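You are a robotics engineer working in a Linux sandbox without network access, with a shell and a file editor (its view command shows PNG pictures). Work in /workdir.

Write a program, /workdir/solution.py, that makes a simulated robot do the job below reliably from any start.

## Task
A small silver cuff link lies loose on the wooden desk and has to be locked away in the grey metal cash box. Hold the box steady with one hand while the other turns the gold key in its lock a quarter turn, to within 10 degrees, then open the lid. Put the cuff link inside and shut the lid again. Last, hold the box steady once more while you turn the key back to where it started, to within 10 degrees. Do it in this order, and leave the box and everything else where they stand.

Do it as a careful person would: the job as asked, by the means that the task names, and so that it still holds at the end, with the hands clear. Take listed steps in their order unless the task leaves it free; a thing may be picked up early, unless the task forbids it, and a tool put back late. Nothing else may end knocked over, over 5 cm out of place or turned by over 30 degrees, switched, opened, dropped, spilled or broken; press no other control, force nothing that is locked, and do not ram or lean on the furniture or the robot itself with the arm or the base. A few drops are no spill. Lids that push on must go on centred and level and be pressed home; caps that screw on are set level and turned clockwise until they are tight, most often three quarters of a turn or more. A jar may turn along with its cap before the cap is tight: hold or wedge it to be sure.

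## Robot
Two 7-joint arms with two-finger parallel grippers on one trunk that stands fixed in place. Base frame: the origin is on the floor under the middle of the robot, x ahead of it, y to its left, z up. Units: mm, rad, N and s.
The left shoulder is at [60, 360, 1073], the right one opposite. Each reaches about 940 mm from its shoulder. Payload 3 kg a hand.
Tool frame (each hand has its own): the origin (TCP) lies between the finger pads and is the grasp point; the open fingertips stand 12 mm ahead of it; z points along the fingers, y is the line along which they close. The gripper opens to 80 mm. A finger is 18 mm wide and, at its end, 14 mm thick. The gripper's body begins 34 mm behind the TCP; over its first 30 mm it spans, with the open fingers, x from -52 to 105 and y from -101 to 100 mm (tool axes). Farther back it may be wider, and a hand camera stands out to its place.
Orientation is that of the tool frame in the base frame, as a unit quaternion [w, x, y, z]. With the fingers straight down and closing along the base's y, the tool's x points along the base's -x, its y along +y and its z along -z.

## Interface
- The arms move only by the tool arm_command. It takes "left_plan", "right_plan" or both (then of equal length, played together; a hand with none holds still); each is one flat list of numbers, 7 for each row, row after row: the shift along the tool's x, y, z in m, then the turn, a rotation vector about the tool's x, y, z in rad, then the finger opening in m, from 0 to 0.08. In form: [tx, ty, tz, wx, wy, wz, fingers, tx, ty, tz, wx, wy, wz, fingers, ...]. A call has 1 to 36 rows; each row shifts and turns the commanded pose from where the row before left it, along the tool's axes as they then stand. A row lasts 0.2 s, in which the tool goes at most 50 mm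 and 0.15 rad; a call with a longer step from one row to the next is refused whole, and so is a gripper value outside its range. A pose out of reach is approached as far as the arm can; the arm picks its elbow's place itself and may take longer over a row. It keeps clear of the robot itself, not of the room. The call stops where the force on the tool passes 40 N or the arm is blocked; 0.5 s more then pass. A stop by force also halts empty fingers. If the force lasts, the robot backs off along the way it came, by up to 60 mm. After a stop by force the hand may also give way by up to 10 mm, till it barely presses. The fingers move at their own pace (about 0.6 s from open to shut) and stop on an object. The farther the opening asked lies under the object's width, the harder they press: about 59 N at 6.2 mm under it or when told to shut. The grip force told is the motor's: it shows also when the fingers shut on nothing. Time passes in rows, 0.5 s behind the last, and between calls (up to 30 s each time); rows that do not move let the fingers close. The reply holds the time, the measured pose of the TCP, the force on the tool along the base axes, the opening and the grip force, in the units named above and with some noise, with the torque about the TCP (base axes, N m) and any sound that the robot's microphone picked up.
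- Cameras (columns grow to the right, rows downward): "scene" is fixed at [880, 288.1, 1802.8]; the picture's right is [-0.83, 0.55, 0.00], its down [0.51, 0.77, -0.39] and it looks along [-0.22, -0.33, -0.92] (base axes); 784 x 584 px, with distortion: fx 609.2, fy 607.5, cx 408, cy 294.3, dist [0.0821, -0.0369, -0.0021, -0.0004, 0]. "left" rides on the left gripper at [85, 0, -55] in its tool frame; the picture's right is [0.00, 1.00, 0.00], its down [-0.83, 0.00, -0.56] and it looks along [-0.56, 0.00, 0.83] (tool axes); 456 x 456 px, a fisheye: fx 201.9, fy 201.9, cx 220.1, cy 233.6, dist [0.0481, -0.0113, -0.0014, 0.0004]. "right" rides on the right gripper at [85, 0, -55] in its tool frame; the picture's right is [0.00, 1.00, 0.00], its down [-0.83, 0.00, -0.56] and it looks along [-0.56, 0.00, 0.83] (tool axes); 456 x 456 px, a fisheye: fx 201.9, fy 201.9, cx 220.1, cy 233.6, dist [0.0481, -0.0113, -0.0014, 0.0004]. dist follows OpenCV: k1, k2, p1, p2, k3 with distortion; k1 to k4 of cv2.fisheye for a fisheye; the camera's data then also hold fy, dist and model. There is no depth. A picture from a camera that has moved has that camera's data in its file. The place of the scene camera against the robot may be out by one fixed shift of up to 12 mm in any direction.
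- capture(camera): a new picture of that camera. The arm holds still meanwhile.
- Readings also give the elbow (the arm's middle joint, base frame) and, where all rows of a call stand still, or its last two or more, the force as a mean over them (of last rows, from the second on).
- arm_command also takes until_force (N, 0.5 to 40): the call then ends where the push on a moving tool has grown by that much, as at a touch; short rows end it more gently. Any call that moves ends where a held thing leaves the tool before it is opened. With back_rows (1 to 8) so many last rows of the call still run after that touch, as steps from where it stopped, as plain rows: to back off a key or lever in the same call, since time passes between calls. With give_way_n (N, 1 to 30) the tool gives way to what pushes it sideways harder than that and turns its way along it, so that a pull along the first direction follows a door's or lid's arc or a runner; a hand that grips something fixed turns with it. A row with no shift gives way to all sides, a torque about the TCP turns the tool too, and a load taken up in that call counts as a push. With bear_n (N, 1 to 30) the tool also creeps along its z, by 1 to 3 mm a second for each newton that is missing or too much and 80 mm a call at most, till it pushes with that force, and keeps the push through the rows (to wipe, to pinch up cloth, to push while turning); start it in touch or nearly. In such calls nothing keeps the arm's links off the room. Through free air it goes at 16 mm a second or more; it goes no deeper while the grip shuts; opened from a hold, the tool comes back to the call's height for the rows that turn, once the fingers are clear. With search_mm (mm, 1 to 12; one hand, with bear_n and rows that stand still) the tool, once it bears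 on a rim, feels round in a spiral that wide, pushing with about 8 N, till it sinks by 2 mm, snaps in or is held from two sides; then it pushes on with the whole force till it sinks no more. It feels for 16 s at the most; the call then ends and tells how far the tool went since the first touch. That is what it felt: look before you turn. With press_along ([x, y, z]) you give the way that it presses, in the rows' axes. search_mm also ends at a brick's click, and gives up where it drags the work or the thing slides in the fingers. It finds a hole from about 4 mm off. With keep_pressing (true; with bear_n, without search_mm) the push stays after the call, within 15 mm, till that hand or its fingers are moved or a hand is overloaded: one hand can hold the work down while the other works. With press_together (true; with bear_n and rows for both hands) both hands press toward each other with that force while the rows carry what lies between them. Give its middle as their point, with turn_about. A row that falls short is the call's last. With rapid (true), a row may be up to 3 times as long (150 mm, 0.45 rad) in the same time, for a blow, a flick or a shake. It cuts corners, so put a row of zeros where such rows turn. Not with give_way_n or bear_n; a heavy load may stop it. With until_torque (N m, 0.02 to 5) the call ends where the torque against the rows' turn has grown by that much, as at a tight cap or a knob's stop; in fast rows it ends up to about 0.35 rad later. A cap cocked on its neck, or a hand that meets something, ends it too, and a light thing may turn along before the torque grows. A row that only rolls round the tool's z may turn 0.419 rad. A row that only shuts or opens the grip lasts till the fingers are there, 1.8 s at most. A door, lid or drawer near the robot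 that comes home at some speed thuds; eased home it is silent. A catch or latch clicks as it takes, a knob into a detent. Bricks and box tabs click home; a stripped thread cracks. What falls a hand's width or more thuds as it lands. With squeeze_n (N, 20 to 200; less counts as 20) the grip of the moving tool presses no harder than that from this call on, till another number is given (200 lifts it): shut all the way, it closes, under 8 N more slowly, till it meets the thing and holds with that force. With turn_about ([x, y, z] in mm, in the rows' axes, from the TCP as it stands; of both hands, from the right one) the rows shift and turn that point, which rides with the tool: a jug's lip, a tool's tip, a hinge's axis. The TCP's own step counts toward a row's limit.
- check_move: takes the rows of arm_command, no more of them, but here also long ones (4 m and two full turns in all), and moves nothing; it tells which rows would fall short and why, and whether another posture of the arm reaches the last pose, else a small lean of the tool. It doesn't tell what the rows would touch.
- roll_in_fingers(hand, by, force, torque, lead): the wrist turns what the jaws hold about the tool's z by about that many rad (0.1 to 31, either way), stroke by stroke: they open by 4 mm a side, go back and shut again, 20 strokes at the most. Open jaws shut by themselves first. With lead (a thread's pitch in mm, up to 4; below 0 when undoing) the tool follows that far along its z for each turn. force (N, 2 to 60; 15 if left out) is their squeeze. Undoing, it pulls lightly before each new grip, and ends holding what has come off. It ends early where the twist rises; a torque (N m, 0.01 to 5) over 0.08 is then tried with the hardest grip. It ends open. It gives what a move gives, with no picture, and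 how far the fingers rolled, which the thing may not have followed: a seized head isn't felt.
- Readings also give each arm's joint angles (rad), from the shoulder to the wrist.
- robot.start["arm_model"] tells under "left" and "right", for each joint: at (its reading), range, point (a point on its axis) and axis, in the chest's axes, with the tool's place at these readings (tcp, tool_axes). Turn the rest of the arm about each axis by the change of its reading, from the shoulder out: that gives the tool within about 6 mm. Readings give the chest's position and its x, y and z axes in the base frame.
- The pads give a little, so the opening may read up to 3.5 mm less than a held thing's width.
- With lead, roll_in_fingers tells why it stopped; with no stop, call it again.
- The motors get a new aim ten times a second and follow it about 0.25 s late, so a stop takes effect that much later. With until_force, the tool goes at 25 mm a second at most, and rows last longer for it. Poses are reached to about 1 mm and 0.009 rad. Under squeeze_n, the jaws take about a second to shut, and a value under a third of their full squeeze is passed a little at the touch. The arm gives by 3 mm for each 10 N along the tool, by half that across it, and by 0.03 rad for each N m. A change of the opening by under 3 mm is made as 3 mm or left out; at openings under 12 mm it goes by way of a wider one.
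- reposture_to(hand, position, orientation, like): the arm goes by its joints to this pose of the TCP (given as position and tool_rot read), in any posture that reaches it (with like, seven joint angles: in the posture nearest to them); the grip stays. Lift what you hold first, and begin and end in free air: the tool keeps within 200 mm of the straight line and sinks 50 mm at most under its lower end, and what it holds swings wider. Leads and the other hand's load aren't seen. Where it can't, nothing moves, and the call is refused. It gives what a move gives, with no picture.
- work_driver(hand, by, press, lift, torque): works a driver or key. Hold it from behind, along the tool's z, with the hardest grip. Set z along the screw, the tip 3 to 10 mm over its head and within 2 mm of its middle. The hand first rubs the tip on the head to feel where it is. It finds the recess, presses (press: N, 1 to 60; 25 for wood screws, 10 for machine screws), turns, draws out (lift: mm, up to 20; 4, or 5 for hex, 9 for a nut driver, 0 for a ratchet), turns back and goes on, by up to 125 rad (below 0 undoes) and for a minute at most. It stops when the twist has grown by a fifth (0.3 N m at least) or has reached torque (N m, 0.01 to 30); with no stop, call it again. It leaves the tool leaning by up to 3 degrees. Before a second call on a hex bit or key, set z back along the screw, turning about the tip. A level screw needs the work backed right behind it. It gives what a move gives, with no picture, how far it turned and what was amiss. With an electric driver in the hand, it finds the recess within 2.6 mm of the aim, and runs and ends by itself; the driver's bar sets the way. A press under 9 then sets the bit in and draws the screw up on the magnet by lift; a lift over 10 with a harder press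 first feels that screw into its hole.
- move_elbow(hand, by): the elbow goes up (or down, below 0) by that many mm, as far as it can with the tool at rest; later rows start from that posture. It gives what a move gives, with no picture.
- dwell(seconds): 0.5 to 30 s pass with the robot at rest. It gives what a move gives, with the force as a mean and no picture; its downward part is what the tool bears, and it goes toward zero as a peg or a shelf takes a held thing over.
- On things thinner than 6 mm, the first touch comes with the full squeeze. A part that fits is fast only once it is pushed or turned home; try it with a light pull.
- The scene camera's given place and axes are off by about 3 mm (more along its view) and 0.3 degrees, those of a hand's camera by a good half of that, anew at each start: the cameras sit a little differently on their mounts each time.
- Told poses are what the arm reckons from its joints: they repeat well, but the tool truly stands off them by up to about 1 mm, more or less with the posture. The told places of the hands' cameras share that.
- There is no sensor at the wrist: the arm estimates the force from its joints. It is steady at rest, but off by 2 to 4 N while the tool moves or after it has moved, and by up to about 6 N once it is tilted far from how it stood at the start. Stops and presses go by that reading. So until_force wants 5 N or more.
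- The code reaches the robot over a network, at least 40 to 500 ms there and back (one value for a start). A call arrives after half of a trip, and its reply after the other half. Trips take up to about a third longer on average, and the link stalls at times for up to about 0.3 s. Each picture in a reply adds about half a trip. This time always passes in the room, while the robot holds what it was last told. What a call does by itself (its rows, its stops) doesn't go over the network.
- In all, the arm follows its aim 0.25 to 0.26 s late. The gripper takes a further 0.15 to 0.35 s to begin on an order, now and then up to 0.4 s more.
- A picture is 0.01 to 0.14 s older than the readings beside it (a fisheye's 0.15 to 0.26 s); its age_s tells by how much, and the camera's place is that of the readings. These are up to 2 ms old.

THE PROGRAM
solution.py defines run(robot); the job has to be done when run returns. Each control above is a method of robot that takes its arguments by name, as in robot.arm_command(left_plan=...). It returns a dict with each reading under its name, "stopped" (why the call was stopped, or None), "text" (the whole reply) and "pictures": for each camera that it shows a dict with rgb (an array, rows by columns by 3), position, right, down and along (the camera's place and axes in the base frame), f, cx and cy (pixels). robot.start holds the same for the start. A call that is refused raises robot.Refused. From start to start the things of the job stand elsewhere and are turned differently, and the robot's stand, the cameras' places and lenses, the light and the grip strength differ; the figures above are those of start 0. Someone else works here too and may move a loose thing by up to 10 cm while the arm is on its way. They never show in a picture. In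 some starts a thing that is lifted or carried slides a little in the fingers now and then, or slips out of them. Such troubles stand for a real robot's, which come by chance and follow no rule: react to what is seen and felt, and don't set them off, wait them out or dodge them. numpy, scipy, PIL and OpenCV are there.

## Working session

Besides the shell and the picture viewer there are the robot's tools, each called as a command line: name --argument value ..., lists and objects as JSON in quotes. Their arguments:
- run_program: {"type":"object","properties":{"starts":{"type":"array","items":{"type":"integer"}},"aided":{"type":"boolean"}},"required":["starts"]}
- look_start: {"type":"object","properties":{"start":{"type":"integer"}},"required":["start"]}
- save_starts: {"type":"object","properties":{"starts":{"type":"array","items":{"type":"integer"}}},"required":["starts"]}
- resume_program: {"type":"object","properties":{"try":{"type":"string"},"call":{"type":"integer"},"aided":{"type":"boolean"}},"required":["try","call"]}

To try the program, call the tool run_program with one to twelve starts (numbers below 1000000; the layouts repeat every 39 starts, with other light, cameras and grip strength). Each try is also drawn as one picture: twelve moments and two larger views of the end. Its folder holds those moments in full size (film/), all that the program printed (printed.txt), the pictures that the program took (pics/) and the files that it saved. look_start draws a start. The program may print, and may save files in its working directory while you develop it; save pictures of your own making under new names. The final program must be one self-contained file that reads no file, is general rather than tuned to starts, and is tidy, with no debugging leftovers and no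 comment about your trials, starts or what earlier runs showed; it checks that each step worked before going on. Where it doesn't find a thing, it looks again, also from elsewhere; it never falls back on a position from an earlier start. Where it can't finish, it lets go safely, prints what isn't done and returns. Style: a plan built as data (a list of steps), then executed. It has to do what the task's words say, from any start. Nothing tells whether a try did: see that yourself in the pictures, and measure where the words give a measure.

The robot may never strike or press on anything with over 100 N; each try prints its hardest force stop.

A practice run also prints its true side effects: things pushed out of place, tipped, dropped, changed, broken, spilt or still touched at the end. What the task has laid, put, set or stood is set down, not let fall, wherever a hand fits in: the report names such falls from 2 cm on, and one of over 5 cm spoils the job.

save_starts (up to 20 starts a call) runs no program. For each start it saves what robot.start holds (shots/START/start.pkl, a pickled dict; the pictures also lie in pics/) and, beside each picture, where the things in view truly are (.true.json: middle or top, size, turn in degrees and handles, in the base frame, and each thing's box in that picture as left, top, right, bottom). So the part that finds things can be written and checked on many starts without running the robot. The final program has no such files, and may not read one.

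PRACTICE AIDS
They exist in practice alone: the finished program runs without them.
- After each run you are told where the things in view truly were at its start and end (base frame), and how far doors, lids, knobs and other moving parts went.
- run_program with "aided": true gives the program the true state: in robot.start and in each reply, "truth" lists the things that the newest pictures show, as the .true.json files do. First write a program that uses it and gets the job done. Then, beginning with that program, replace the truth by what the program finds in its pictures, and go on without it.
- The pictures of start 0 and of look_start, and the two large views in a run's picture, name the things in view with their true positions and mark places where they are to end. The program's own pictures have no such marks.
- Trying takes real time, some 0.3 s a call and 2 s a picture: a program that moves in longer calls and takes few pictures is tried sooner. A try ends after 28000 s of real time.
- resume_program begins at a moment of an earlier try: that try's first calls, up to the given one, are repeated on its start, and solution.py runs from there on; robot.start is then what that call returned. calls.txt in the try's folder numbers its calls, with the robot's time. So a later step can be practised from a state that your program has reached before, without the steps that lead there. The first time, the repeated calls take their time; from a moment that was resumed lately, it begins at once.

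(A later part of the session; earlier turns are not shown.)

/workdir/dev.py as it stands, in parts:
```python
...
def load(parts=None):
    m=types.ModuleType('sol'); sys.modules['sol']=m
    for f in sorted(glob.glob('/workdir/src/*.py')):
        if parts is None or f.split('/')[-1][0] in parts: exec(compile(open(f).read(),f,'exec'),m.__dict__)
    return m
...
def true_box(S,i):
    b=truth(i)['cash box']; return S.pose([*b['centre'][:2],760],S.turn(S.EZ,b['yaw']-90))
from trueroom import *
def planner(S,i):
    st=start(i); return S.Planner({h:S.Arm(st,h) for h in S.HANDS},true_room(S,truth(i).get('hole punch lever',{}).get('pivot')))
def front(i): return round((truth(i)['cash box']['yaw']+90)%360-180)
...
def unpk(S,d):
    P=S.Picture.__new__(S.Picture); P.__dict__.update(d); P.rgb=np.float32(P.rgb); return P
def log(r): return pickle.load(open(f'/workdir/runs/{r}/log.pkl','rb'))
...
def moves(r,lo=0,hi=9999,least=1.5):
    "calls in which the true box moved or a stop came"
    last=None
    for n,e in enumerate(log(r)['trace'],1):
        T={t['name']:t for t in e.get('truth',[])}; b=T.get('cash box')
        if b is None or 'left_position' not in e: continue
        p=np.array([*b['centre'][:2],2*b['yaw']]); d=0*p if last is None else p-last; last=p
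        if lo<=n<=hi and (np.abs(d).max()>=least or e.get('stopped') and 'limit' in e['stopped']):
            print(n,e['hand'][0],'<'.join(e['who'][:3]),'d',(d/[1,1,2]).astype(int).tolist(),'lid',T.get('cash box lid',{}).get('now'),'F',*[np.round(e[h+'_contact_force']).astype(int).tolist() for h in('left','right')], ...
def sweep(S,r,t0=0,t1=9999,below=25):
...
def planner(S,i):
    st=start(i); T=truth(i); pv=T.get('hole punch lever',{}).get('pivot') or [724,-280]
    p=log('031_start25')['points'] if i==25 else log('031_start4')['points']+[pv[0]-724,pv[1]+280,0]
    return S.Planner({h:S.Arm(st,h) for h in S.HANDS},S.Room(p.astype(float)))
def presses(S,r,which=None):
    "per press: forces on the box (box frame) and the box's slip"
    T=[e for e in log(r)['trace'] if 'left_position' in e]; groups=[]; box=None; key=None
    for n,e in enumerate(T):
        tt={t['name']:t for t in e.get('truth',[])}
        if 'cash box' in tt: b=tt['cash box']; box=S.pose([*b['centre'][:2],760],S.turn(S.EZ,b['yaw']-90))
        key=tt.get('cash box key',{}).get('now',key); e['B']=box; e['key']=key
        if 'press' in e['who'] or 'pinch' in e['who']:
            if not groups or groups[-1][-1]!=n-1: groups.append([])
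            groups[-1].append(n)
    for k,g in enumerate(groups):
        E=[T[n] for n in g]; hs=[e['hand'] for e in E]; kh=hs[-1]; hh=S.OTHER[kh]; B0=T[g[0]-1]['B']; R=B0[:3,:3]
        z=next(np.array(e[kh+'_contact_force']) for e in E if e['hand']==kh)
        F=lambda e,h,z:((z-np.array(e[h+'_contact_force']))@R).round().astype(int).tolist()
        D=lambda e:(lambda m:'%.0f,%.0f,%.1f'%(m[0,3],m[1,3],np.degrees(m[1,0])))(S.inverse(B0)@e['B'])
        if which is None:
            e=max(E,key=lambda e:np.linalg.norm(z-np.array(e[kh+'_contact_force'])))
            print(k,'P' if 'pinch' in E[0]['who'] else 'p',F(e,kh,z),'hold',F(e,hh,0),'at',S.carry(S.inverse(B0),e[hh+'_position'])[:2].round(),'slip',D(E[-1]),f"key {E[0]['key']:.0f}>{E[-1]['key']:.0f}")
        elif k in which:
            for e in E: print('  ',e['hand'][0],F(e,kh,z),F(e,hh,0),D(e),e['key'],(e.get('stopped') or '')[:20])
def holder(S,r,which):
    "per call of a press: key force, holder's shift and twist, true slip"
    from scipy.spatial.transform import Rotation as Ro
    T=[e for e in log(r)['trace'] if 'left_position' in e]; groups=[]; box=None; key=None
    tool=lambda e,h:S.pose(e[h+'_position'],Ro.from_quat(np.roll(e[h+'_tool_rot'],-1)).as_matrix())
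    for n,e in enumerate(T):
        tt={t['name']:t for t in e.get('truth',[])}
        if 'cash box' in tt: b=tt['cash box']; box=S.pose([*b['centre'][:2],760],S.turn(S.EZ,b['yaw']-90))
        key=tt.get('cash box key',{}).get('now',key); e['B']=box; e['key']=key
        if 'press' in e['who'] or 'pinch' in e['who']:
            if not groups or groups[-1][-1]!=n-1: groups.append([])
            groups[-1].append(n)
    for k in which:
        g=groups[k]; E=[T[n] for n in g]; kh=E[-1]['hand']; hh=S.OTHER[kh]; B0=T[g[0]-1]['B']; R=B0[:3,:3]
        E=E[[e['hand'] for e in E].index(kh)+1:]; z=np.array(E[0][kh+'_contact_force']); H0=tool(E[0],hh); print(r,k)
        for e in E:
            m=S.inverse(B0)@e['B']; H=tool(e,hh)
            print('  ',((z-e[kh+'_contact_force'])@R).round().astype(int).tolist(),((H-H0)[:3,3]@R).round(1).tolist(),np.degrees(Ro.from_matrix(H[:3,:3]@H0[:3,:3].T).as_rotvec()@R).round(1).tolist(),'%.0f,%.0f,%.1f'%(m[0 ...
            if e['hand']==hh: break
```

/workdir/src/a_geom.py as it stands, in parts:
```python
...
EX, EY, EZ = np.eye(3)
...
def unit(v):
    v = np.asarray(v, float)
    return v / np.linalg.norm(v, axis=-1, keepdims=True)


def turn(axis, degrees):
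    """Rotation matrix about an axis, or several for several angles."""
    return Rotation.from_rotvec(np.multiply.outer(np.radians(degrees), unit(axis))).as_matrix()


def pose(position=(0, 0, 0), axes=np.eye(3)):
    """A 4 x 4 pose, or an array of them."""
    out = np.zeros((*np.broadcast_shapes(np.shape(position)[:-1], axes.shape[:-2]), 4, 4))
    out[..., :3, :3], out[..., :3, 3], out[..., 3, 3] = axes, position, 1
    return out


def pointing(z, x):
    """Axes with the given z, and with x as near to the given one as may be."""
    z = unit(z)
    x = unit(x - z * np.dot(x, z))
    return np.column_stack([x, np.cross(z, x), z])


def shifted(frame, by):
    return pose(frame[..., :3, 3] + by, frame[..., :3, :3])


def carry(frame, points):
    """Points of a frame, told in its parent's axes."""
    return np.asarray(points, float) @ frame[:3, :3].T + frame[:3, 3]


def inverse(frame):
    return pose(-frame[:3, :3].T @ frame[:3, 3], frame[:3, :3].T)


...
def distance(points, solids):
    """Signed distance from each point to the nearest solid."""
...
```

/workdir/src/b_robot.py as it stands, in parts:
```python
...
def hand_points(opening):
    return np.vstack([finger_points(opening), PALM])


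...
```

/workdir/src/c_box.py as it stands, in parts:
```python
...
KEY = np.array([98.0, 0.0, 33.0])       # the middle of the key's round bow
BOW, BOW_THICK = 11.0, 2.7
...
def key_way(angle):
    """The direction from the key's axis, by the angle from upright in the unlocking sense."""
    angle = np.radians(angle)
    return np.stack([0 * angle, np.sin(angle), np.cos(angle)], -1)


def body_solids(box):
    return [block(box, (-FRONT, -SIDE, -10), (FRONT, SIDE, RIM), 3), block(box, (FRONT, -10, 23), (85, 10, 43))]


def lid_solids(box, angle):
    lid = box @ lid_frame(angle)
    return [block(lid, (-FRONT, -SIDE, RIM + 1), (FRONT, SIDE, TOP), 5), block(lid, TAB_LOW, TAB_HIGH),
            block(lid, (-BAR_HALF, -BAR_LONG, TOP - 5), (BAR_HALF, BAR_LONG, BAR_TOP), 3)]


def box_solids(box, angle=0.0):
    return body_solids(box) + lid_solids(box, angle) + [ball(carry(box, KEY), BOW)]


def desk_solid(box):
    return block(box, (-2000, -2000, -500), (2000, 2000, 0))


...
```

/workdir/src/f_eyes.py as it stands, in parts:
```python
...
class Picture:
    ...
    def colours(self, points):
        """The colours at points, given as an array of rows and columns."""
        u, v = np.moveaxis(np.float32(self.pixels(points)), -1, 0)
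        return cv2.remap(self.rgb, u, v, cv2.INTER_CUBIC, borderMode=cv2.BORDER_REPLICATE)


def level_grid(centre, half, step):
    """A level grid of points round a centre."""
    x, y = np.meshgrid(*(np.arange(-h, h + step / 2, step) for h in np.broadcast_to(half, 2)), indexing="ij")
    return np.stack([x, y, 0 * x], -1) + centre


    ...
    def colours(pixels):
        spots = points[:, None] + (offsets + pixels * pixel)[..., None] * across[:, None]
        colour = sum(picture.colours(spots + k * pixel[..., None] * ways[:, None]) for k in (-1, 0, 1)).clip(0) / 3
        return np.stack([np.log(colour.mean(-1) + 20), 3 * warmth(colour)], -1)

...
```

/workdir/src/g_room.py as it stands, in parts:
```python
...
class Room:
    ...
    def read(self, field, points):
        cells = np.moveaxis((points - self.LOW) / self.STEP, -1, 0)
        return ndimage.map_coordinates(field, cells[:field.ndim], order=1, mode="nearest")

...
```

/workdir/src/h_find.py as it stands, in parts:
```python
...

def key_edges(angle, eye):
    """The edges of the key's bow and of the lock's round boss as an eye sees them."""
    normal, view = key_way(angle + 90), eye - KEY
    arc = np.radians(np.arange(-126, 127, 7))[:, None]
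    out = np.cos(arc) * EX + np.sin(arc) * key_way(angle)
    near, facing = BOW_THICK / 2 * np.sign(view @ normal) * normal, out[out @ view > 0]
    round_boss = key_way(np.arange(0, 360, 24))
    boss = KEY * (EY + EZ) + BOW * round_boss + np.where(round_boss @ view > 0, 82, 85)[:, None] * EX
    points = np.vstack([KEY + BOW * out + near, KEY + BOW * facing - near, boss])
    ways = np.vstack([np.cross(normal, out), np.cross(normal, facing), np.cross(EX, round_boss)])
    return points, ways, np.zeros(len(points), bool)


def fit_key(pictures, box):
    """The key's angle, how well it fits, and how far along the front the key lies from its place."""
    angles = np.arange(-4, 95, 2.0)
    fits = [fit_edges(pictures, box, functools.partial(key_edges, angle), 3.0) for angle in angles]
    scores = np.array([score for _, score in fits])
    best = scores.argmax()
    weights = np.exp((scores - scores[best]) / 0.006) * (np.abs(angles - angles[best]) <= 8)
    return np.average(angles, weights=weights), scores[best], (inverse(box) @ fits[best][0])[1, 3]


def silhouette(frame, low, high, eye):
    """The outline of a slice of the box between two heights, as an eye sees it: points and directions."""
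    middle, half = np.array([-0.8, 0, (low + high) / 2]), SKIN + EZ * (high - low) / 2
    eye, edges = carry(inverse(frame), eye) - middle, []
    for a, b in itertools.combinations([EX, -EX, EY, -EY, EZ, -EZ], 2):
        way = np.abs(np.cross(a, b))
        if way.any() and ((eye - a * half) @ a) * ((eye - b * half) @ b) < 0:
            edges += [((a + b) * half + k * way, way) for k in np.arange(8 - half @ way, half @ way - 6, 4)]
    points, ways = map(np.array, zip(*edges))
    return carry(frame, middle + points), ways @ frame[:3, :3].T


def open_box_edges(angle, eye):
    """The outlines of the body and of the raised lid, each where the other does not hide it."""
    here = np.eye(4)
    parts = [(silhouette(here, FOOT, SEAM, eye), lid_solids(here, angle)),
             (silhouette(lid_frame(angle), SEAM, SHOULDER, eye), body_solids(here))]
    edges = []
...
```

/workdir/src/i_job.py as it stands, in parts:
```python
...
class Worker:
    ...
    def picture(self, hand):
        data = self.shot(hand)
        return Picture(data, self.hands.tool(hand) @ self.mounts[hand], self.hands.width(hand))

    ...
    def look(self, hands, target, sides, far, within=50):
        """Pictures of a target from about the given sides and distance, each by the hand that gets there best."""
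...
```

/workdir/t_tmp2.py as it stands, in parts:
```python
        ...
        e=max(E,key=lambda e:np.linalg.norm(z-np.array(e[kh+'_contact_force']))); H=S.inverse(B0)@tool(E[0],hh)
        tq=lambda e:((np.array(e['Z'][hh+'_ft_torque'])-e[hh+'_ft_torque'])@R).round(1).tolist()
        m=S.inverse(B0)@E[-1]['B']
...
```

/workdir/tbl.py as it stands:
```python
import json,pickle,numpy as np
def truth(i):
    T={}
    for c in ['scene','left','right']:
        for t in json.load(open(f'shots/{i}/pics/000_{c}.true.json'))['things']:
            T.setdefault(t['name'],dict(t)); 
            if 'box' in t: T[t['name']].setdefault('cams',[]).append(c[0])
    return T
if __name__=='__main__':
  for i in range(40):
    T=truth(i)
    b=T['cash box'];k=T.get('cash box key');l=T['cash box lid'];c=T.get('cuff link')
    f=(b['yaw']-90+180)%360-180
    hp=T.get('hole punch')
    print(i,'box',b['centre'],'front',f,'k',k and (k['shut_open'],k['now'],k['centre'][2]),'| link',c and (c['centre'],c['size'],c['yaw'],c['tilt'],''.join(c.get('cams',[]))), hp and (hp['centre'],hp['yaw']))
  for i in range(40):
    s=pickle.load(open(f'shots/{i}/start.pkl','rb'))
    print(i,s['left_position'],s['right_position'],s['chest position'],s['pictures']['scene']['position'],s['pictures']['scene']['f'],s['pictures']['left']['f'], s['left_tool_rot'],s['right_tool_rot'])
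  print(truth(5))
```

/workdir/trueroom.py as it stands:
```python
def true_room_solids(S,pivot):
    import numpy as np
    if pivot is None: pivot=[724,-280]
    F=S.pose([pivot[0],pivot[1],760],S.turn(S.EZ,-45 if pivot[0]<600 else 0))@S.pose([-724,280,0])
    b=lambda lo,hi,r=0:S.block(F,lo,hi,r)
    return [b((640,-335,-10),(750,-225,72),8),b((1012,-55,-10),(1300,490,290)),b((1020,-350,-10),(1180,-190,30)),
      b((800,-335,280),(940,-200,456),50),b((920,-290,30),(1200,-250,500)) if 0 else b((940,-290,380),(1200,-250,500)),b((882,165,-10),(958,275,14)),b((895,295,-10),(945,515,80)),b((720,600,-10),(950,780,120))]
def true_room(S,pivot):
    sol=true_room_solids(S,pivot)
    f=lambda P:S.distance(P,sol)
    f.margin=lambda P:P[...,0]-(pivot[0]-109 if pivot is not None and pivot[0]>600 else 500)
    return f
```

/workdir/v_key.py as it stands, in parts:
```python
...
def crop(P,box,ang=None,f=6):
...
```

```bash
cd /workdir; cat >> dev.py <<'EOF'
def detail(S,r,which,every=1):
    "per call of a press: force, its line in the tool frame, and where the rim is in the tool frame"
    from scipy.spatial.transform import Rotation as Ro
    T=[e for e in log(r)['trace'] if 'left_position' in e]; groups=[]; box=None; key=None
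    tool=lambda e,h:S.pose(e[h+'_position'],Ro.from_quat(np.roll(e[h+'_tool_rot'],-1)).as_matrix())
    for n,e in enumerate(T):
        tt={t['name']:t for t in e.get('truth',[])}
        if 'cash box' in tt: b=tt['cash box']; box=S.pose([*b['centre'][:2],760],S.turn(S.EZ,b['yaw']-90))
        if 'cash box key' in tt and box is not None: key=tt['cash box key']['now']; box=S.shifted(box,(tt['cash box key']['centre']-S.carry(box,S.KEY))*[1,1,0])
        e['B']=box; e['key']=key
        if 'press' in e['who'] or 'pinch' in e['who']:
            if not groups or groups[-1][-1]!=n-1: groups.append([])
            groups[-1].append(n)
    for k in which:
        E=[T[n] for n in groups[k]]; kh=E[-1]['hand']; B0=E[0]['B']; R=B0[:3,:3]
        E=E[[e['hand'] for e in E].index(kh)+1:]; z=np.array(E[0][kh+'_contact_force']); zt=np.array(E[0][kh+'_ft_torque'])
        H=S.inverse(B0)@tool(E[0],kh); print(r,k,'axes',H[:3,:3].T.round(2).tolist())
        top=max(range(len(E)),key=lambda i:np.linalg.norm(z-E[i][kh+'_contact_force']))
        for e in E[:top+1][::-1][::every][::-1]:
            W=tool(e,kh); H=S.inverse(e['B'])@W; F=(z-e[kh+'_contact_force']); M=(zt-e[kh+'_ft_torque'])*1000
            pts=S.carry(H,S.hand_points(80)); I=np.eye(4)
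            ends=S.carry(S.inverse(H),[S.KEY+11*S.key_way(e['key']),S.KEY-11*S.key_way(e['key'])])
            print('  F',(F@R).round().astype(int).tolist(),'Ft',(F@W[:3,:3]).round().astype(int).tolist(),'Mt',(M@W[:3,:3]/100).round().astype(int).tolist(),'ends',ends.round().astype(int).tolist(),'desk %.0f box %.0f'%(pts[:,2].min(),S.distance(pts,S.body_solids(I)+S.lid_solids(I,0)).min()),e['key'])
EOF
python3 -c "
from dev import *
S=load()
detail(S,'033_start3',[0,8,19],3); detail(S,'033_start12',[1,4,8],3); detail(S,'033_start9',[1,5],3)
"
```

```text
033_start3 0 axes [[-0.99, -0.14, 0.03], [-0.09, 0.79, 0.6], [-0.1, 0.59, -0.8]]
  F [0, 6, -4] Ft [-1, 2, 7] Mt [-3, 0, 0] ends [[5, -46, 13], [5, -59, 30]] desk 40 box 5 0.0
  F [-1, 22, -12] Ft [-2, 11, 22] Mt [-10, -2, 0] ends [[5, -47, 11], [5, -59, 29]] desk 38 box 5 0.1
  F [-4, 27, -20] Ft [-1, 11, 32] Mt [-14, -1, -1] ends [[5, -47, 10], [5, -62, 26]] desk 37 box 5 9.1
  F [-4, 29, -21] Ft [0, 12, 33] Mt [-15, -1, -1] ends [[5, -46, 10], [7, -68, 14]] desk 34 box 2 45.6
033_start3 8 axes [[0.99, 0.06, -0.12], [-0.0, -0.88, -0.48], [-0.14, 0.48, -0.87]]
  F [2, 4, 0] Ft [2, -3, 1] Mt [1, -1, 0] ends [[-5, 29, 23], [-7, 49, 13]] desk 29 box 8 89.6
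  F [-1, 5, -10] Ft [1, 1, 12] Mt [5, -1, 0] ends [[-5, 29, 22], [-7, 49, 12]] desk 29 box 8 89.5
  F [-3, 6, -21] Ft [0, 4, 21] Mt [9, -1, 1] ends [[-5, 29, 22], [-7, 48, 12]] desk 29 box 7 89.4
  F [-4, 10, -32] Ft [1, 6, 33] Mt [15, -1, 1] ends [[-5, 28, 22], [-6, 48, 12]] desk 28 box 7 88.9
033_start3 19 axes [[0.99, 0.07, -0.11], [-0.0, -0.82, -0.57], [-0.13, 0.57, -0.81]]
  F [1, 3, 0] Ft [1, -2, 1] Mt [-1, -1, 0] ends [[-5, 28, 22], [-6, 48, 14]] desk 27 box 5 78.7
  F [-1, 6, -10] Ft [1, 1, 12] Mt [5, 0, 0] ends [[-5, 28, 21], [-6, 48, 13]] desk 27 box 4 78.7
  F [-1, 11, -22] Ft [2, 3, 25] Mt [11, -1, 0] ends [[-5, 28, 21], [-7, 48, 13]] desk 26 box 5 78.6
  F [-4, 15, -31] Ft [0, 5, 34] Mt [15, -1, 1] ends [[-5, 27, 20], [-6, 48, 13]] desk 26 box 5 75.6
033_start12 1 axes [[0.97, 0.12, -0.2], [0.01, -0.87, -0.49], [-0.23, 0.47, -0.85]]
  F [0, 0, 0] Ft [0, 0, 0] Mt [0, 0, 0] ends [[-5, 46, 16], [-2, 65, 26]] desk 39 box 7 31.0
  F [-5, 10, -7] Ft [-2, -6, 12] Mt [7, 1, 2] ends [[-5, 48, 12], [-3, 66, 23]] desk 37 box 7 31.0
  F [-8, 20, -17] Ft [-2, -10, 26] Mt [15, 1, 1] ends [[-5, 47, 11], [-3, 66, 23]] desk 36 box 7 31.1
  F [-9, 25, -23] Ft [-1, -12, 33] Mt [20, 0, 0] ends [[-6, 47, 11], [-4, 66, 21]] desk 35 box 8 34.9
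033_start12 4 axes [[0.99, -0.01, -0.1], [-0.01, -1.0, -0.01], [-0.1, 0.01, -0.99]]
  F [0, 1, -1] Ft [1, -1, 1] Mt [0, -1, -1] ends [[-5, -47, 14], [-3, -30, 28]] desk 40 box 6 51.7
  F [-3, 7, -11] Ft [-2, -7, 11] Mt [-4, -1, -2] ends [[-5, -45, 13], [-3, -28, 26]] desk 37 box 6 51.8
  F [-6, 12, -22] Ft [-4, -10, 23] Mt [-9, -2, -4] ends [[-5, -45, 13], [-3, -28, 26]] desk 35 box 6 51.9
  F [-3, 11, -31] Ft [0, -9, 32] Mt [-13, -2, -2] ends [[-5, -45, 13], [-3, -26, 24]] desk 32 box 6 56.2
033_start12 8 axes [[0.97, 0.0, -0.25], [-0.1, -0.92, -0.38], [-0.23, 0.39, -0.89]]
  F [-2, 0, -1] Ft [-1, 0, 1] Mt [0, 1, 0] ends [[-6, 30, 22], [-6, 50, 14]] desk 30 box 9 88.2
  F [-4, 4, -12] Ft [-1, 1, 14] Mt [4, 0, 0] ends [[-6, 29, 22], [-6, 50, 14]] desk 29 box 9 88.2
  F [-6, 4, -22] Ft [0, 5, 23] Mt [9, 0, 0] ends [[-6, 29, 22], [-6, 49, 14]] desk 29 box 9 88.1
  F [-8, 6, -31] Ft [-1, 7, 32] Mt [12, 0, 0] ends [[-6, 29, 22], [-6, 49, 14]] desk 29 box 9 87.9
033_start9 1 axes [[0.76, -0.46, -0.46], [0.14, -0.58, 0.8], [-0.64, -0.67, -0.38]]
  F [-2, 2, -3] Ft [-1, -4, 1] Mt [0, 0, 0] ends [[-2, -54, 9], [11, -65, 23]] desk 15 box 3 25.3
  F [-4, 11, -10] Ft [-3, -15, -2] Mt [1, -1, -1] ends [[-2, -53, 9], [11, -64, 22]] desk 13 box 3 25.3
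  F [-7, 19, -17] Ft [-6, -26, -3] Mt [3, -2, -2] ends [[-2, -51, 9], [11, -62, 23]] desk 11 box 3 25.5
  F [-6, 25, -22] Ft [-6, -33, -6] Mt [5, 0, -2] ends [[-2, -50, 9], [12, -60, 23]] desk 9 box 4 28.7
033_start9 5 axes [[0.99, -0.04, -0.14], [-0.01, -0.97, 0.24], [-0.14, -0.24, -0.96]]
  F [-1, 1, -3] Ft [-1, -1, 3] Mt [-3, -4, 1] ends [[-4, -47, 14], [-2, -27, 24]] desk 34 box 5 75.4
  F [-6, 4, -15] Ft [-5, -7, 15] Mt [-7, -5, -1] ends [[-3, -46, 13], [-1, -27, 23]] desk 33 box 5 75.4
  F [-6, 2, -25] Ft [-3, -7, 24] Mt [-11, -5, -1] ends [[-3, -46, 13], [-2, -27, 23]] desk 33 box 5 75.5
  F [-5, 1, -34] Ft [0, -7, 34] Mt [-15, -6, 0] ends [[-3, -46, 13], [-1, -26, 22]] desk 34 box 5 76.0
```

```bash
cd /workdir; cat t_keyv.py
```

```text
from dev import *
import cv2
from v_key import crop
S=load(); ims=[]; E=[]
show=sys.argv[1]=='v'
for r in sys.argv[2:]:
  o=[]
  for e in log(r)['keys']:
    pics=[unpk(S,p) for p in e['pics']]
    if not pics or e['key'] is None or e['box'][:3,0]@e['tbox'][:3,0]<0: continue
    a,sc,aside=S.fit_key(pics,e['box']); E.append(np.clip(a,0,90)-e['key'])
    o.append(f"{a:.0f}/{e['key']:.0f}({100*sc:.0f})")
    if show and len(pics)==2 and abs(E[-1])>float(4.5) and len(ims)<18: ims+=[cv2.putText(crop(P,e['box'],e['key']),o[-1],(5,15),0,.5,(255,255,255)) for P in pics]
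  print(r,*o)
E=np.abs(E); print(len(E),'mean',E.mean().round(1),'>5:',(E>5).sum(),'>10:',(E>10).sum(),'max',E.max())
if show:
  while len(ims)%6: ims.append(0*ims[0])
  cv2.imwrite('v/a.png',np.vstack([np.hstack(ims[k:k+6]) for k in range(0,len(ims),6)])[...,::-1])
```

```bash
cd /workdir; cat v_key.py | head -30; cat > t_keyv.py <<'EOF'
from dev import *
import cv2
from v_key import crop
S=load(); ims=[]; E=[]
for r in sys.argv[2:]:
  seen=set()
  for e in log(r)['keys']:
    pics=[unpk(S,p) for p in e['pics']]
    if len(pics)<2 or e['key'] is None or e['box'][:3,0]@e['tbox'][:3,0]<0 or e['key']<40: continue
    a,sc,aside=S.fit_key(pics,e['box']); E.append(np.clip(a,0,90)-e['key']); tag=(round(a/6),round(e['key']/6))
    if abs(E[-1])>float(sys.argv[1]) and tag not in seen and len(ims)<18:
        seen.add(tag); print(r,f"{a:.0f}/{e['key']:.0f}({100*sc:.0f})",[(S.carry(S.inverse(e['box']),P.position)-S.KEY).round().astype(int).tolist() for P in pics])
        ims+=[cv2.putText(crop(P,e['box'],e['key']),f"{a:.0f}/{e['key']:.0f}",(5,15),0,.5,(255,255,255)) for P in pics]
while len(ims)%6: ims.append(0*ims[0])
cv2.imwrite('v/a.png',np.vstack([np.hstack(ims[k:k+6]) for k in range(0,len(ims),6)])[...,::-1])
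EOF
python3 t_keyv.py 5.5 033_start3 033_start12
```

```text
import pickle,sys,numpy as np,cv2
from dev import *
S=load()
def crop(P,box,ang=None,f=6):
    c=S.carry(box,S.KEY-[5,0,0]); A=S.pointing(c-P.position,box[:3,1]); dist=np.linalg.norm(c-P.position)
    u,v=np.meshgrid(np.arange(-150,150.),np.arange(-150,150.))
    im=P.colours(c+np.stack([u/f,v/f,0*u],-1)@A.T).clip(0,255); im=np.uint8(255*(im/np.percentile(im,99.5)).clip(0,1)**.8).copy()
    def mark(pts,col):
        q=(S.carry(box,pts)-P.position)@A; q=q[:,:2]/q[:,2:]*f*dist+150
        for a in q: cv2.circle(im,(int(round(a[0])),int(round(a[1]))),0,col,-1)
    t=np.linspace(0,6.28,40)[:,None]
    if ang is not None:
        mark(S.KEY+11*(np.cos(t)*S.EX+np.sin(t)*S.key_way(ang)),(0,255,0)); mark([85,0,33]+10*(np.cos(t)*S.EY+np.sin(t)*S.EZ),(0,255,255))
    return im
if __name__=='__main__':
  ims=[]
  for r in sorted(glob.glob('runs/023*')):
    d=pickle.load(open(r+'/shots.pkl','rb')); pic,_=calibrated(S,d)
    for n,h,sh in d['looks']:
        if n=='front': P=pic(sh,h); ims.append(crop(P,S.fit_box([P],d['box'],5)[0],0))
  d=pickle.load(open('runs/022_start11/shots.pkl','rb')); print(type(d)); box,pics=d if not isinstance(d,dict) else (d['box'],d['pics'])
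  for p in pics[:4]:
    p=p if isinstance(p,dict) and 'rgb' in p else [x for x in (p.values() if isinstance(p,dict) else p) if isinstance(x,dict)][0]
    ims.append(crop(told(S,p),box,58))
  while len(ims)<12: ims.append(0*ims[0])
  cv2.imwrite('v/a.png',np.vstack([np.hstack(ims[k:k+6]) for k in (0,6)])[...,::-1])
033_start3 72/90(53) [[80, -47, 134], [122, 25, 106]]
033_start3 81/90(53) [[81, -45, 135], [121, 27, 106]]
033_start3 83/90(55) [[81, -47, 135], [91, -17, 135]]
033_start3 57/46(67) [[79, -51, 135], [90, -21, 136]]
033_start12 83/90(39) [[147, -81, 138], [94, 20, 135]]
033_start12 75/84(44) [[110, -63, 105], [94, 19, 134]]
```

View /workdir/v/a.png

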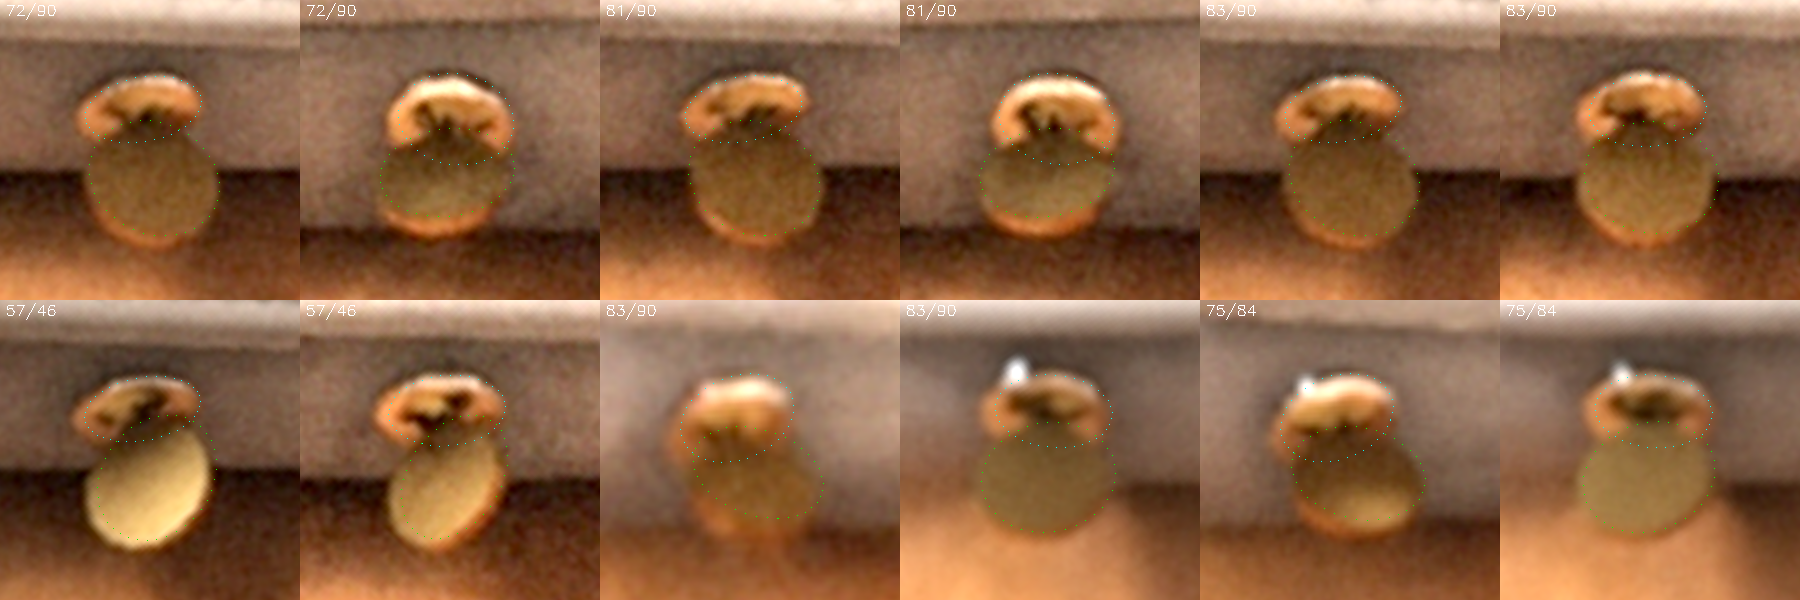

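```bash
cd /workdir; cat > t_kb.py <<'EOF'
from dev import *
import os,cv2
S=load()
if not os.path.exists('/tmp/keys.pkl'):
    D=[]
    for r in sorted(os.listdir('runs')):
        if r<'028' or not os.path.exists(f'runs/{r}/log.pkl'): continue
        seen=set()
        for e in log(r)['keys']:
            if len(e['pics'])<2 or e['key'] is None or e['tbox'] is None: continue
            m=S.inverse(e['tbox'])@e['box']; back=m[0,0]<0; tag=(round(e['key']/3),back,tuple(np.round(e['pics'][0]['position']/25)))
            if tag in seen or np.abs(m[:2,3]).max()>6: continue
            seen.add(tag); D.append(dict(e,run=r,back=back))
    pickle.dump(D,open('/tmp/keys.pkl','wb'))
D=pickle.load(open('/tmp/keys.pkl','rb'))
def bench(name,fit):
    t=time.time(); E=[]; sc=[]; bk=[]
    for e in D:
        a,s,_=fit([unpk(S,p) for p in e['pics']],e['box'])
        if e['back']: bk.append(s)
        else: E.append((np.clip(a,0,90)-e['key'],e['key'],e['run'])); sc.append(s)
    A=np.abs([e[0] for e in E])
    print(name,len(A),'mean %.2f >4:%d >6:%d'%(A.mean(),(A>4).sum(),(A>6).sum()),'worst',[f'{E[i][0]:.0f}@{E[i][1]:.0f}/{E[i][2][9:]}' for i in np.argsort(-A)[:6]],'score min %.2f back max %.2f'%(min(sc),max(bk)),'%.0fs'%(time.time()-t),flush=True)
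if __name__=='__main__': bench('now',S.fit_key)
EOF
python3 t_kb.py
```

```text
now 198 mean 1.40 >4:11 >6:8 worst ['-18@90/3', '8@35/3', '-8@90/6', '-7@90/12', '-7@43/16', '7@65/19'] score min 0.37 back max 0.27 515s
```

```bash
cd /workdir; cat > t_kb2.py <<'EOF'
import os; os.environ['OMP_NUM_THREADS']=os.environ['OPENBLAS_NUM_THREADS']='1'
from t_kb import *
import cProfile,pstats
cv2.setNumThreads(1)
e=D[5]; pics=[unpk(S,p) for p in e['pics']]
cProfile.runctx('S.fit_key(pics,e["box"])',globals(),locals(),'/tmp/p'); pstats.Stats('/tmp/p').sort_stats('tottime').print_stats(6)
EOF
python3 t_kb2.py | tail -12
```

```text
   Ordered by: internal time
   List reduced from 106 to 6 due to restriction <6>

   ncalls  tottime  percall  cumtime  percall filename:lineno(function)
     3000    0.600    0.000    0.600    0.000 {remap}
     3200    0.581    0.000    1.082    0.000 /workdir/src/f_eyes.py:21(pixels)
     3353    0.301    0.000    0.301    0.000 {method 'reduce' of 'numpy.ufunc' objects}
       50    0.252    0.005    2.986    0.060 /workdir/src/f_eyes.py:81(fit_edges)
     4000    0.243    0.000    0.244    0.000 /workdir/src/a_geom.py:45(carry)
     1000    0.169    0.000    2.435    0.002 /workdir/src/f_eyes.py:71(colours)
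```

```bash
cd /workdir; cat > t_kb2.py <<'EOF'
import os; os.environ['OMP_NUM_THREADS']=os.environ['OPENBLAS_NUM_THREADS']='1'
from t_kb import *
from scipy import ndimage
cv2.setNumThreads(1)
ST=0.25; H=26; ANG=np.arange(-6,97,2.0)
def scores(P,box,w=(1,3,2),sig=0.7,sat=0.12,rim=1,boss=1,arc=126,signed=0,reach=3,bow=11.0,thick=2.7):
    eye=S.carry(S.inverse(box),P.position); far=np.linalg.norm(S.KEY-eye); axes=S.pointing(S.KEY-eye,S.EY); px=far/P.focal[0]
    c=np.log(P.colours(S.carry(box,S.KEY+S.level_grid((0,0,0),H,ST)@axes.T)).clip(0)+20)
    f=np.stack([c.mean(-1),c[...,0]-c[...,1],c[...,1]-c[...,2]],-1)*np.float32(w)
    if signed:
        n=len(f)//2; f=cv2.GaussianBlur(f,(0,0),0.5*px/ST); mid=np.median(f[n-10:n+11,n-10:n+11].reshape(-1,3),0); f=np.linalg.norm(f-mid,axis=-1)[...,None]
    g=[ndimage.gaussian_filter(f,(sig*px/ST,)*2+(0,),order=o)*px/ST for o in ((1,0,0),(0,1,0))]
    dirs=np.arange(16)*np.pi/8
    E=np.array([np.cos(d)*g[0]+np.sin(d)*g[1] for d in dirs],np.float32); E=E[...,0].clip(0) if signed else np.linalg.norm(E,axis=-1); E=E/(E+sat)
    k=int(reach/ST); W=np.lib.stride_tricks.sliding_window_view(E,(2*k+1,2*k+1),(1,2)); out=[]
    S.BOW,S.BOW_THICK=bow,thick
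    for a in ANG:
        pts,ways,_=S.key_edges(a,eye); wt=np.r_[np.abs(np.arange(-126,127,7))<=arc,np.full(len(pts)-52,rim),np.full(15,boss)].astype(np.float32)
        q=(pts-eye)@axes; uv=q[:,:2]/q[:,2:]*far; t=(ways@axes)[:,:2]; nrm=np.c_[-t[:,1],t[:,0]]; nrm*=np.sign((nrm*uv).sum(1))[:,None]
        d=np.int32(np.round(np.arctan2(nrm[:,1],nrm[:,0])/np.pi*8))%16; ij=np.int32(np.round((uv+H)/ST))-k
        out.append((np.tensordot(wt,W[d,ij[:,0],ij[:,1]],1)/wt.sum()).max())
    return np.array(out)
def make(T=0.006,**k):
    def fit(pics,box):
        s=np.mean([scores(P,box,**k) for P in pics],0); b=s.argmax()
        return np.average(ANG,weights=np.exp((s-s[b])/T)*(np.abs(ANG-ANG[b])<=10)),s[b],0
    return fit
if __name__=='__main__':
    for a in sys.argv[1:]: bench(a,eval(f'make({a})'))
EOF
(python3 t_kb2.py "" "w=(1,1.5,1.5)" "w=(.5,4,2)" "rim=0" "rim=0,boss=0,signed=1" > /tmp/a.txt 2>&1 &); python3 t_kb2.py "w=(1,6,2)" "sat=.3" "sat=.05" "sig=1.1" "boss=0" ; sleep 5; cat /tmp/a.txt
```

```text
w=(1,6,2) 198 mean 1.56 >4:17 >6:7 worst ['-13@60/16', '-12@90/3', '7@35/3', '-7@90/37', '-7@45/9', '6@29/37'] score min 0.53 back max 0.42 20s
sat=.3 198 mean 1.38 >4:8 >6:4 worst ['-10@90/3', '9@10/31', '7@35/3', '-7@90/37', '-5@43/16', '5@61/3'] score min 0.26 back max 0.19 19s
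sat=.05 198 mean 1.35 >4:7 >6:3 worst ['9@10/31', '-8@90/3', '-6@90/37', '-6@43/16', '-5@88/6', '-5@90/12'] score min 0.66 back max 0.51 18s
sig=1.1 198 mean 1.64 >4:15 >6:8 worst ['-12@42/16', '-9@90/3', '8@10/31', '-7@60/16', '-7@90/19', '6@35/3'] score min 0.40 back max 0.30 18s
boss=0 198 mean 1.73 >4:22 >6:11 worst ['16@0/33', '-10@90/3', '-10@10/3', '10@10/31', '9@25/8', '-7@60/16'] score min 0.45 back max 0.38 18s
 198 mean 1.32 >4:7 >6:4 worst ['-9@90/3', '9@10/31', '-6@90/37', '6@35/3', '-6@43/16', '-5@88/6'] score min 0.46 back max 0.34 20s
w=(1,1.5,1.5) 198 mean 1.19 >4:6 >6:4 worst ['-8@90/3', '8@10/31', '-7@90/12', '-6@90/37', '6@35/3', '-5@88/6'] score min 0.39 back max 0.28 20s
w=(.5,4,2) 198 mean 2.01 >4:34 >6:14 worst ['-13@60/16', '-13@42/16', '9@29/37', '-9@9/3', '9@35/3', '9@10/31'] score min 0.46 back max 0.35 18s
rim=0 198 mean 2.42 >4:37 >6:18 worst ['12@10/31', '-12@90/3', '10@35/3', '10@45/12', '9@12/3', '8@0/6'] score min 0.47 back max 0.32 17s
rim=0,boss=0,signed=1 198 mean 2.24 >4:32 >6:15 worst ['-14@24/6', '14@10/31', '14@31/9', '-12@24/6', '12@0/19', '-10@48/7'] score min 0.30 back max 0.29 9s
```

```bash
cd /workdir; (python3 t_kb2.py "w=(1,1,1)" "w=(1,.5,.5)" "w=(1,.5,1.5)" "w=(1,1,1),sig=.5" "w=(1,1,1),sig=.35" "w=(1,1,1),sat=.05" "w=(1,1,1),T=.015" "w=(1,1,1),T=.003" > /tmp/a.txt 2>&1 &); python3 t_kb2.py "w=(1,1,1),bow=10.6" "w=(1,1,1),bow=11.4" "w=(1,1,1),thick=2" "w=(1,1,1),thick=3.4" "w=(1,1,1),rim=1.6" "w=(1,1,1),arc=105" "w=(1,1,1),boss=2.5" "w=(1,1,1),reach=2" ; sleep 5; cat /tmp/a.txt
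```

```text
w=(1,1,1),bow=10.6 198 mean 1.27 >4:10 >6:7 worst ['-11@90/3', '-8@81/37', '8@35/3', '-7@88/6', '-7@90/37', '6@61/3'] score min 0.35 back max 0.25 19s
w=(1,1,1),bow=11.4 198 mean 1.42 >4:11 >6:1 worst ['-7@90/6', '-5@89/16', '-5@43/16', '-5@90/2', '-4@48/7', '-4@90/19'] score min 0.34 back max 0.25 18s
w=(1,1,1),thick=2 198 mean 1.58 >4:17 >6:4 worst ['9@10/31', '7@45/12', '7@24/6', '6@35/3', '-6@88/6', '-6@42/16'] score min 0.35 back max 0.25 20s
w=(1,1,1),thick=3.4 198 mean 1.23 >4:7 >6:2 worst ['-9@90/3', '9@31/9', '-5@43/16', '-4@90/37', '-4@16/3', '-4@25/33'] score min 0.35 back max 0.25 19s
w=(1,1,1),rim=1.6 198 mean 1.10 >4:6 >6:1 worst ['7@31/9', '-6@26/11', '-6@90/37', '-5@65/18', '-5@90/3', '-5@88/6'] score min 0.35 back max 0.26 18s
w=(1,1,1),arc=105 198 mean 1.20 >4:8 >6:4 worst ['-8@90/37', '-7@81/37', '7@61/3', '7@31/9', '-5@90/3', '-5@88/6'] score min 0.34 back max 0.26 18s
w=(1,1,1),boss=2.5 198 mean 1.03 >4:6 >6:1 worst ['-7@90/37', '-6@90/3', '-6@90/6', '5@35/3', '5@31/9', '-4@88/6'] score min 0.36 back max 0.22 19s
w=(1,1,1),reach=2 198 mean 1.02 >4:2 >6:1 worst ['9@9/3', '-5@90/3', '4@35/3', '-3@26/11', '-3@25/4', '-3@88/6'] score min 0.35 back max 0.25 18s
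w=(1,1,1) 198 mean 1.04 >4:5 >6:2 worst ['-8@90/3', '-6@90/37', '-5@88/6', '4@35/3', '4@31/9', '-4@81/37'] score min 0.35 back max 0.25 18s
w=(1,.5,.5) 198 mean 1.08 >4:6 >6:2 worst ['10@31/9', '-7@90/3', '-6@43/16', '-6@90/37', '5@25/8', '-5@48/7'] score min 0.31 back max 0.22 18s
w=(1,.5,1.5) 198 mean 1.26 >4:8 >6:2 worst ['7@35/3', '7@10/31', '-6@90/37', '6@31/9', '-6@90/6', '-6@88/6'] score min 0.37 back max 0.26 20s
w=(1,1,1),sig=.5 198 mean 1.02 >4:3 >6:2 worst ['-9@90/3', '-6@90/37', '-5@88/6', '-4@75/6', '-4@43/16', '4@35/3'] score min 0.38 back max 0.27 19s
w=(1,1,1),sig=.35 198 mean 1.04 >4:5 >6:2 worst ['-10@90/3', '-6@90/37', '-5@88/6', '5@10/31', '-5@75/6', '-4@90/12'] score min 0.39 back max 0.29 19s
w=(1,1,1),sat=.05 198 mean 1.01 >4:3 >6:1 worst ['-8@90/3', '-6@90/37', '-5@88/6', '4@35/3', '-4@26/11', '-3@90/12'] score min 0.55 back max 0.41 20s
w=(1,1,1),T=.015 198 mean 1.15 >4:4 >6:2 worst ['-9@90/3', '-7@90/37', '-4@88/6', '4@31/9', '4@35/3', '-4@43/16'] score min 0.35 back max 0.25 21s
```

```bash
cd /workdir; python3 - <<'EOF'
p='/workdir/src/h_find.py'; s=open(p).read()
a=s.index("def key_edges("); b=s.index("def silhouette(")
s=s[:a]+'''def key_edges(angle, eye):
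    """The edges of the key's bow and of the lock's round boss as an eye sees them: points, directions and weights."""
    normal, view = key_way(angle + 90), eye - KEY
    arc = np.radians(np.arange(-126, 127, 7))[:, None]
    out = np.cos(arc) * EX + np.sin(arc) * key_way(angle)
    near, facing = BOW_THICK / 2 * np.sign(view @ normal) * normal, out[out @ view > 0]
    round_boss = key_way(np.arange(0, 360, 24))
    boss = KEY * (EY + EZ) + BOW * round_boss + np.where(round_boss @ view > 0, 82, 85)[:, None] * EX
    points = np.vstack([KEY + BOW * out + near, KEY + BOW * facing - near, boss])
    ways = np.vstack([np.cross(normal, out), np.cross(normal, facing), np.cross(EX, round_boss)])
    return points, ways, np.repeat((1, 1.3, 2), (len(out), len(facing), len(boss)))


def key_fits(picture, box, angles, step=0.25, half=28, reach=16):
    """For each angle: how well the key's outline fits a picture, and by what shift along the box's front."""
    eye = carry(inverse(box), picture.position)
    axes, far = pointing(KEY - eye, EY), np.linalg.norm(KEY - eye)
    pixel = far / picture.focal[0] / step
    colour = np.log(picture.colours(carry(box, KEY + level_grid((0, 0, 0), half, step) @ axes.T)).clip(0) + 20)
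    colour = np.dstack([colour.mean(-1), np.diff(colour)])
    slopes = [pixel * ndimage.gaussian_filter(colour, pixel / 2, order, axes=(0, 1)) for order in ((1, 0), (0, 1))]
    windows = np.lib.stride_tricks.sliding_window_view(slopes, (2 * reach + 1, 2 * reach + 1), (1, 2))
    shifts, fits = level_grid((0, 0, 0), reach * step, step), []
    for angle in angles:
        points, ways, weights = key_edges(angle, eye)
        rays, across = (points - eye) @ axes, unit(np.cross(ways @ axes, EZ))[:, :2]
        u, v = np.int32(np.round((far * rays[:, :2] / rays[:, 2:] + half) / step)).T - reach
        strength = np.linalg.norm(np.einsum("pk,kpcuv->pcuv", across, windows[:, u, v]), axis=1)
        scores = np.average(strength / (strength + 0.08), 0, weights) - 0.003 * (shifts ** 2).sum(-1)
        fits.append((scores.max(), shifts[..., 0].flat[scores.argmax()]))
    return fits


def fit_key(pictures, box):
    """The key's angle, how well it fits, and how far along the front the key lies from its place."""
    angles = np.arange(-6, 97, 2.0)
    scores, shifts = np.mean([key_fits(picture, box, angles) for picture in pictures], 0).T
    best = scores.argmax()
    weights = np.exp((scores - scores[best]) / 0.006) * (np.abs(angles - angles[best]) <= 10)
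    return np.average(angles, weights=weights), scores[best], shifts[best]


'''+s[b:]
open(p,'w').write(s)
EOF
python3 -c "import scipy,numpy,sys; print(scipy.__version__,numpy.__version__,sys.version)"; python3 t_kb.py; python3 - <<'EOF'
import sys; sys.path.insert(0,'/workdir')
from t_kb import *
o=[]
for e in D[::3]:
    if e['back']: continue
    pics=[unpk(S,p) for p in e['pics']]; a,s,y=S.fit_key(pics,e['box']); b=e['box']@S.pose((1,2.5,0)); a2,s2,y2=S.fit_key(pics,b)
    o.append((y,y2+2.5-y,np.clip(a2,0,90)-e['key'],s2))
o=np.array(o); print('aside mean/sd',o[:,0].mean().round(2),o[:,0].std().round(2),'resid',o[:,1].mean().round(2),o[:,1].std().round(2),'err',np.abs(o[:,2]).mean().round(2),np.abs(o[:,2]).max().round(1),'score',o[:,3].min().round(2))
EOF
```

```text
1.16.1 2.3.5 3.13.15 (main, Aug  5 2026, 12:25:43) [GCC 15.3.0]
now 198 mean 0.94 >4:4 >6:0 worst ['-6@90/12', '-5@88/6', '-4@90/3', '-4@90/37', '-4@90/6', '-3@25/4'] score min 0.46 back max 0.32 67s
aside mean/sd -0.08 0.8 resid 0.34 0.33 err 1.87 15.0 score 0.46
```

```bash
cd /workdir; cat > t_kb3.py <<'EOF'
import os; os.environ['OMP_NUM_THREADS']=os.environ['OPENBLAS_NUM_THREADS']='1'
from t_kb import *
src=open('src/h_find.py').read()
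for pen in sys.argv[1:]:
    exec(src.replace('0.003 * (shifts',pen+' * (shifts'),S.__dict__)
    bench(pen,S.fit_key); bench(pen+' off',lambda p,b:S.fit_key(p,b@S.pose((1.5,2,0))))
EOF
(python3 t_kb3.py 0.001 > /tmp/a.txt &); python3 t_kb3.py 0.0003; sleep 4; cat /tmp/a.txt
```

```text
0.0003 198 mean 0.99 >4:5 >6:3 worst ['-8@90/3', '7@10/31', '-6@90/6', '-6@90/37', '-4@88/6', '-4@75/6'] score min 0.48 back max 0.33 69s
0.0003 off 198 mean 1.37 >4:7 >6:4 worst ['-9@90/6', '-7@90/37', '7@10/31', '-6@88/6', '-5@90/3', '-5@43/16'] score min 0.47 back max 0.33 81s
0.001 198 mean 0.98 >4:5 >6:2 worst ['-8@90/3', '6@10/31', '-6@90/6', '-5@90/37', '-4@88/6', '-4@90/12'] score min 0.47 back max 0.33 87s
```

```bash
cd /workdir; sed -i 's/- 0.003 \* (shifts/- 0.001 * (shifts/' src/h_find.py; cat > t_look.py <<'EOF'
from dev import *
S=load()
for i in map(int,sys.argv[1:]):
    P=planner(S,i); B=true_box(S,i); sol=S.box_solids(B)+[S.desk_solid(B)]; o=f'{i:2} f{front(i):4}'
    for far,sd,h in ((165,.6,1.1),(125,.7,.85)):
        o+=' |'
        for s in (-sd,sd):
            w=min(filter(None,[P.look(hd,S.carry(B,S.KEY),B[:3,:3]@(1,s,h),far,sol,50) for hd in S.HANDS]),key=lambda w:w.cost,default=None)
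            if w is None: o+=' none'; continue
            e=S.carry(S.inverse(B)@w.path[0],S.LENS)-S.KEY; d=np.linalg.norm(e)
            o+=f' {w.hand[0]} d{d:.0f} az{np.degrees(np.arctan2(e[1],e[0])):.0f} el{np.degrees(np.arcsin(e[2]/d)):.0f} g{w.detail:.0f} c{w.cost:.1f};'
    print(o,flush=True)
EOF
python3 t_look.py 3 12 6 37 0 2 18 16
```

```text
 3 f -71 | r d165 az-29 el55 g47 c1.0; r d165 az11 el40 g42 c0.9; | r d125 az-69 el40 g47 c1.8; r d163 az11 el40 g39 c2.0;
12 f -94 | r d165 az-26 el40 g45 c0.8; r d165 az34 el55 g36 c0.6; | r d125 az-46 el40 g49 c0.8; r d125 az14 el40 g38 c1.2;
 6 f -87 | r d165 az-33 el40 g75 c0.6; r d165 az27 el40 g34 c0.4; | r d125 az-33 el40 g42 c0.7; r d162 az27 el40 g32 c1.5;
37 f -87 | r d165 az-33 el55 g50 c0.9; r d165 az7 el40 g41 c1.1; | r d125 az-53 el40 g51 c1.8; r d162 az7 el40 g39 c2.4;
 0 f 119 | r d165 az-19 el40 g40 c0.4; l d165 az21 el40 g42 c0.2; | l d125 az-39 el40 g42 c0.7; r d125 az41 el40 g34 c0.9;
 2 f-178 | l d165 az-22 el40 g40 c0.3; r d165 az18 el40 g40 c0.3; | r d125 az-42 el40 g49 c0.7; l d125 az38 el40 g49 c0.7;
18 f 108 | l d165 az-28 el40 g36 c0.3; l d165 az32 el55 g40 c0.4; | l d125 az-28 el40 g45 c0.7; l d125 az32 el40 g44 c0.6;
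16 f  20 | l d165 az0 el55 g27 c2.0; l d214 az40 el40 g51 c1.1; | l d162 az0 el55 g25 c3.7; l d162 az20 el40 g30 c2.5;
```

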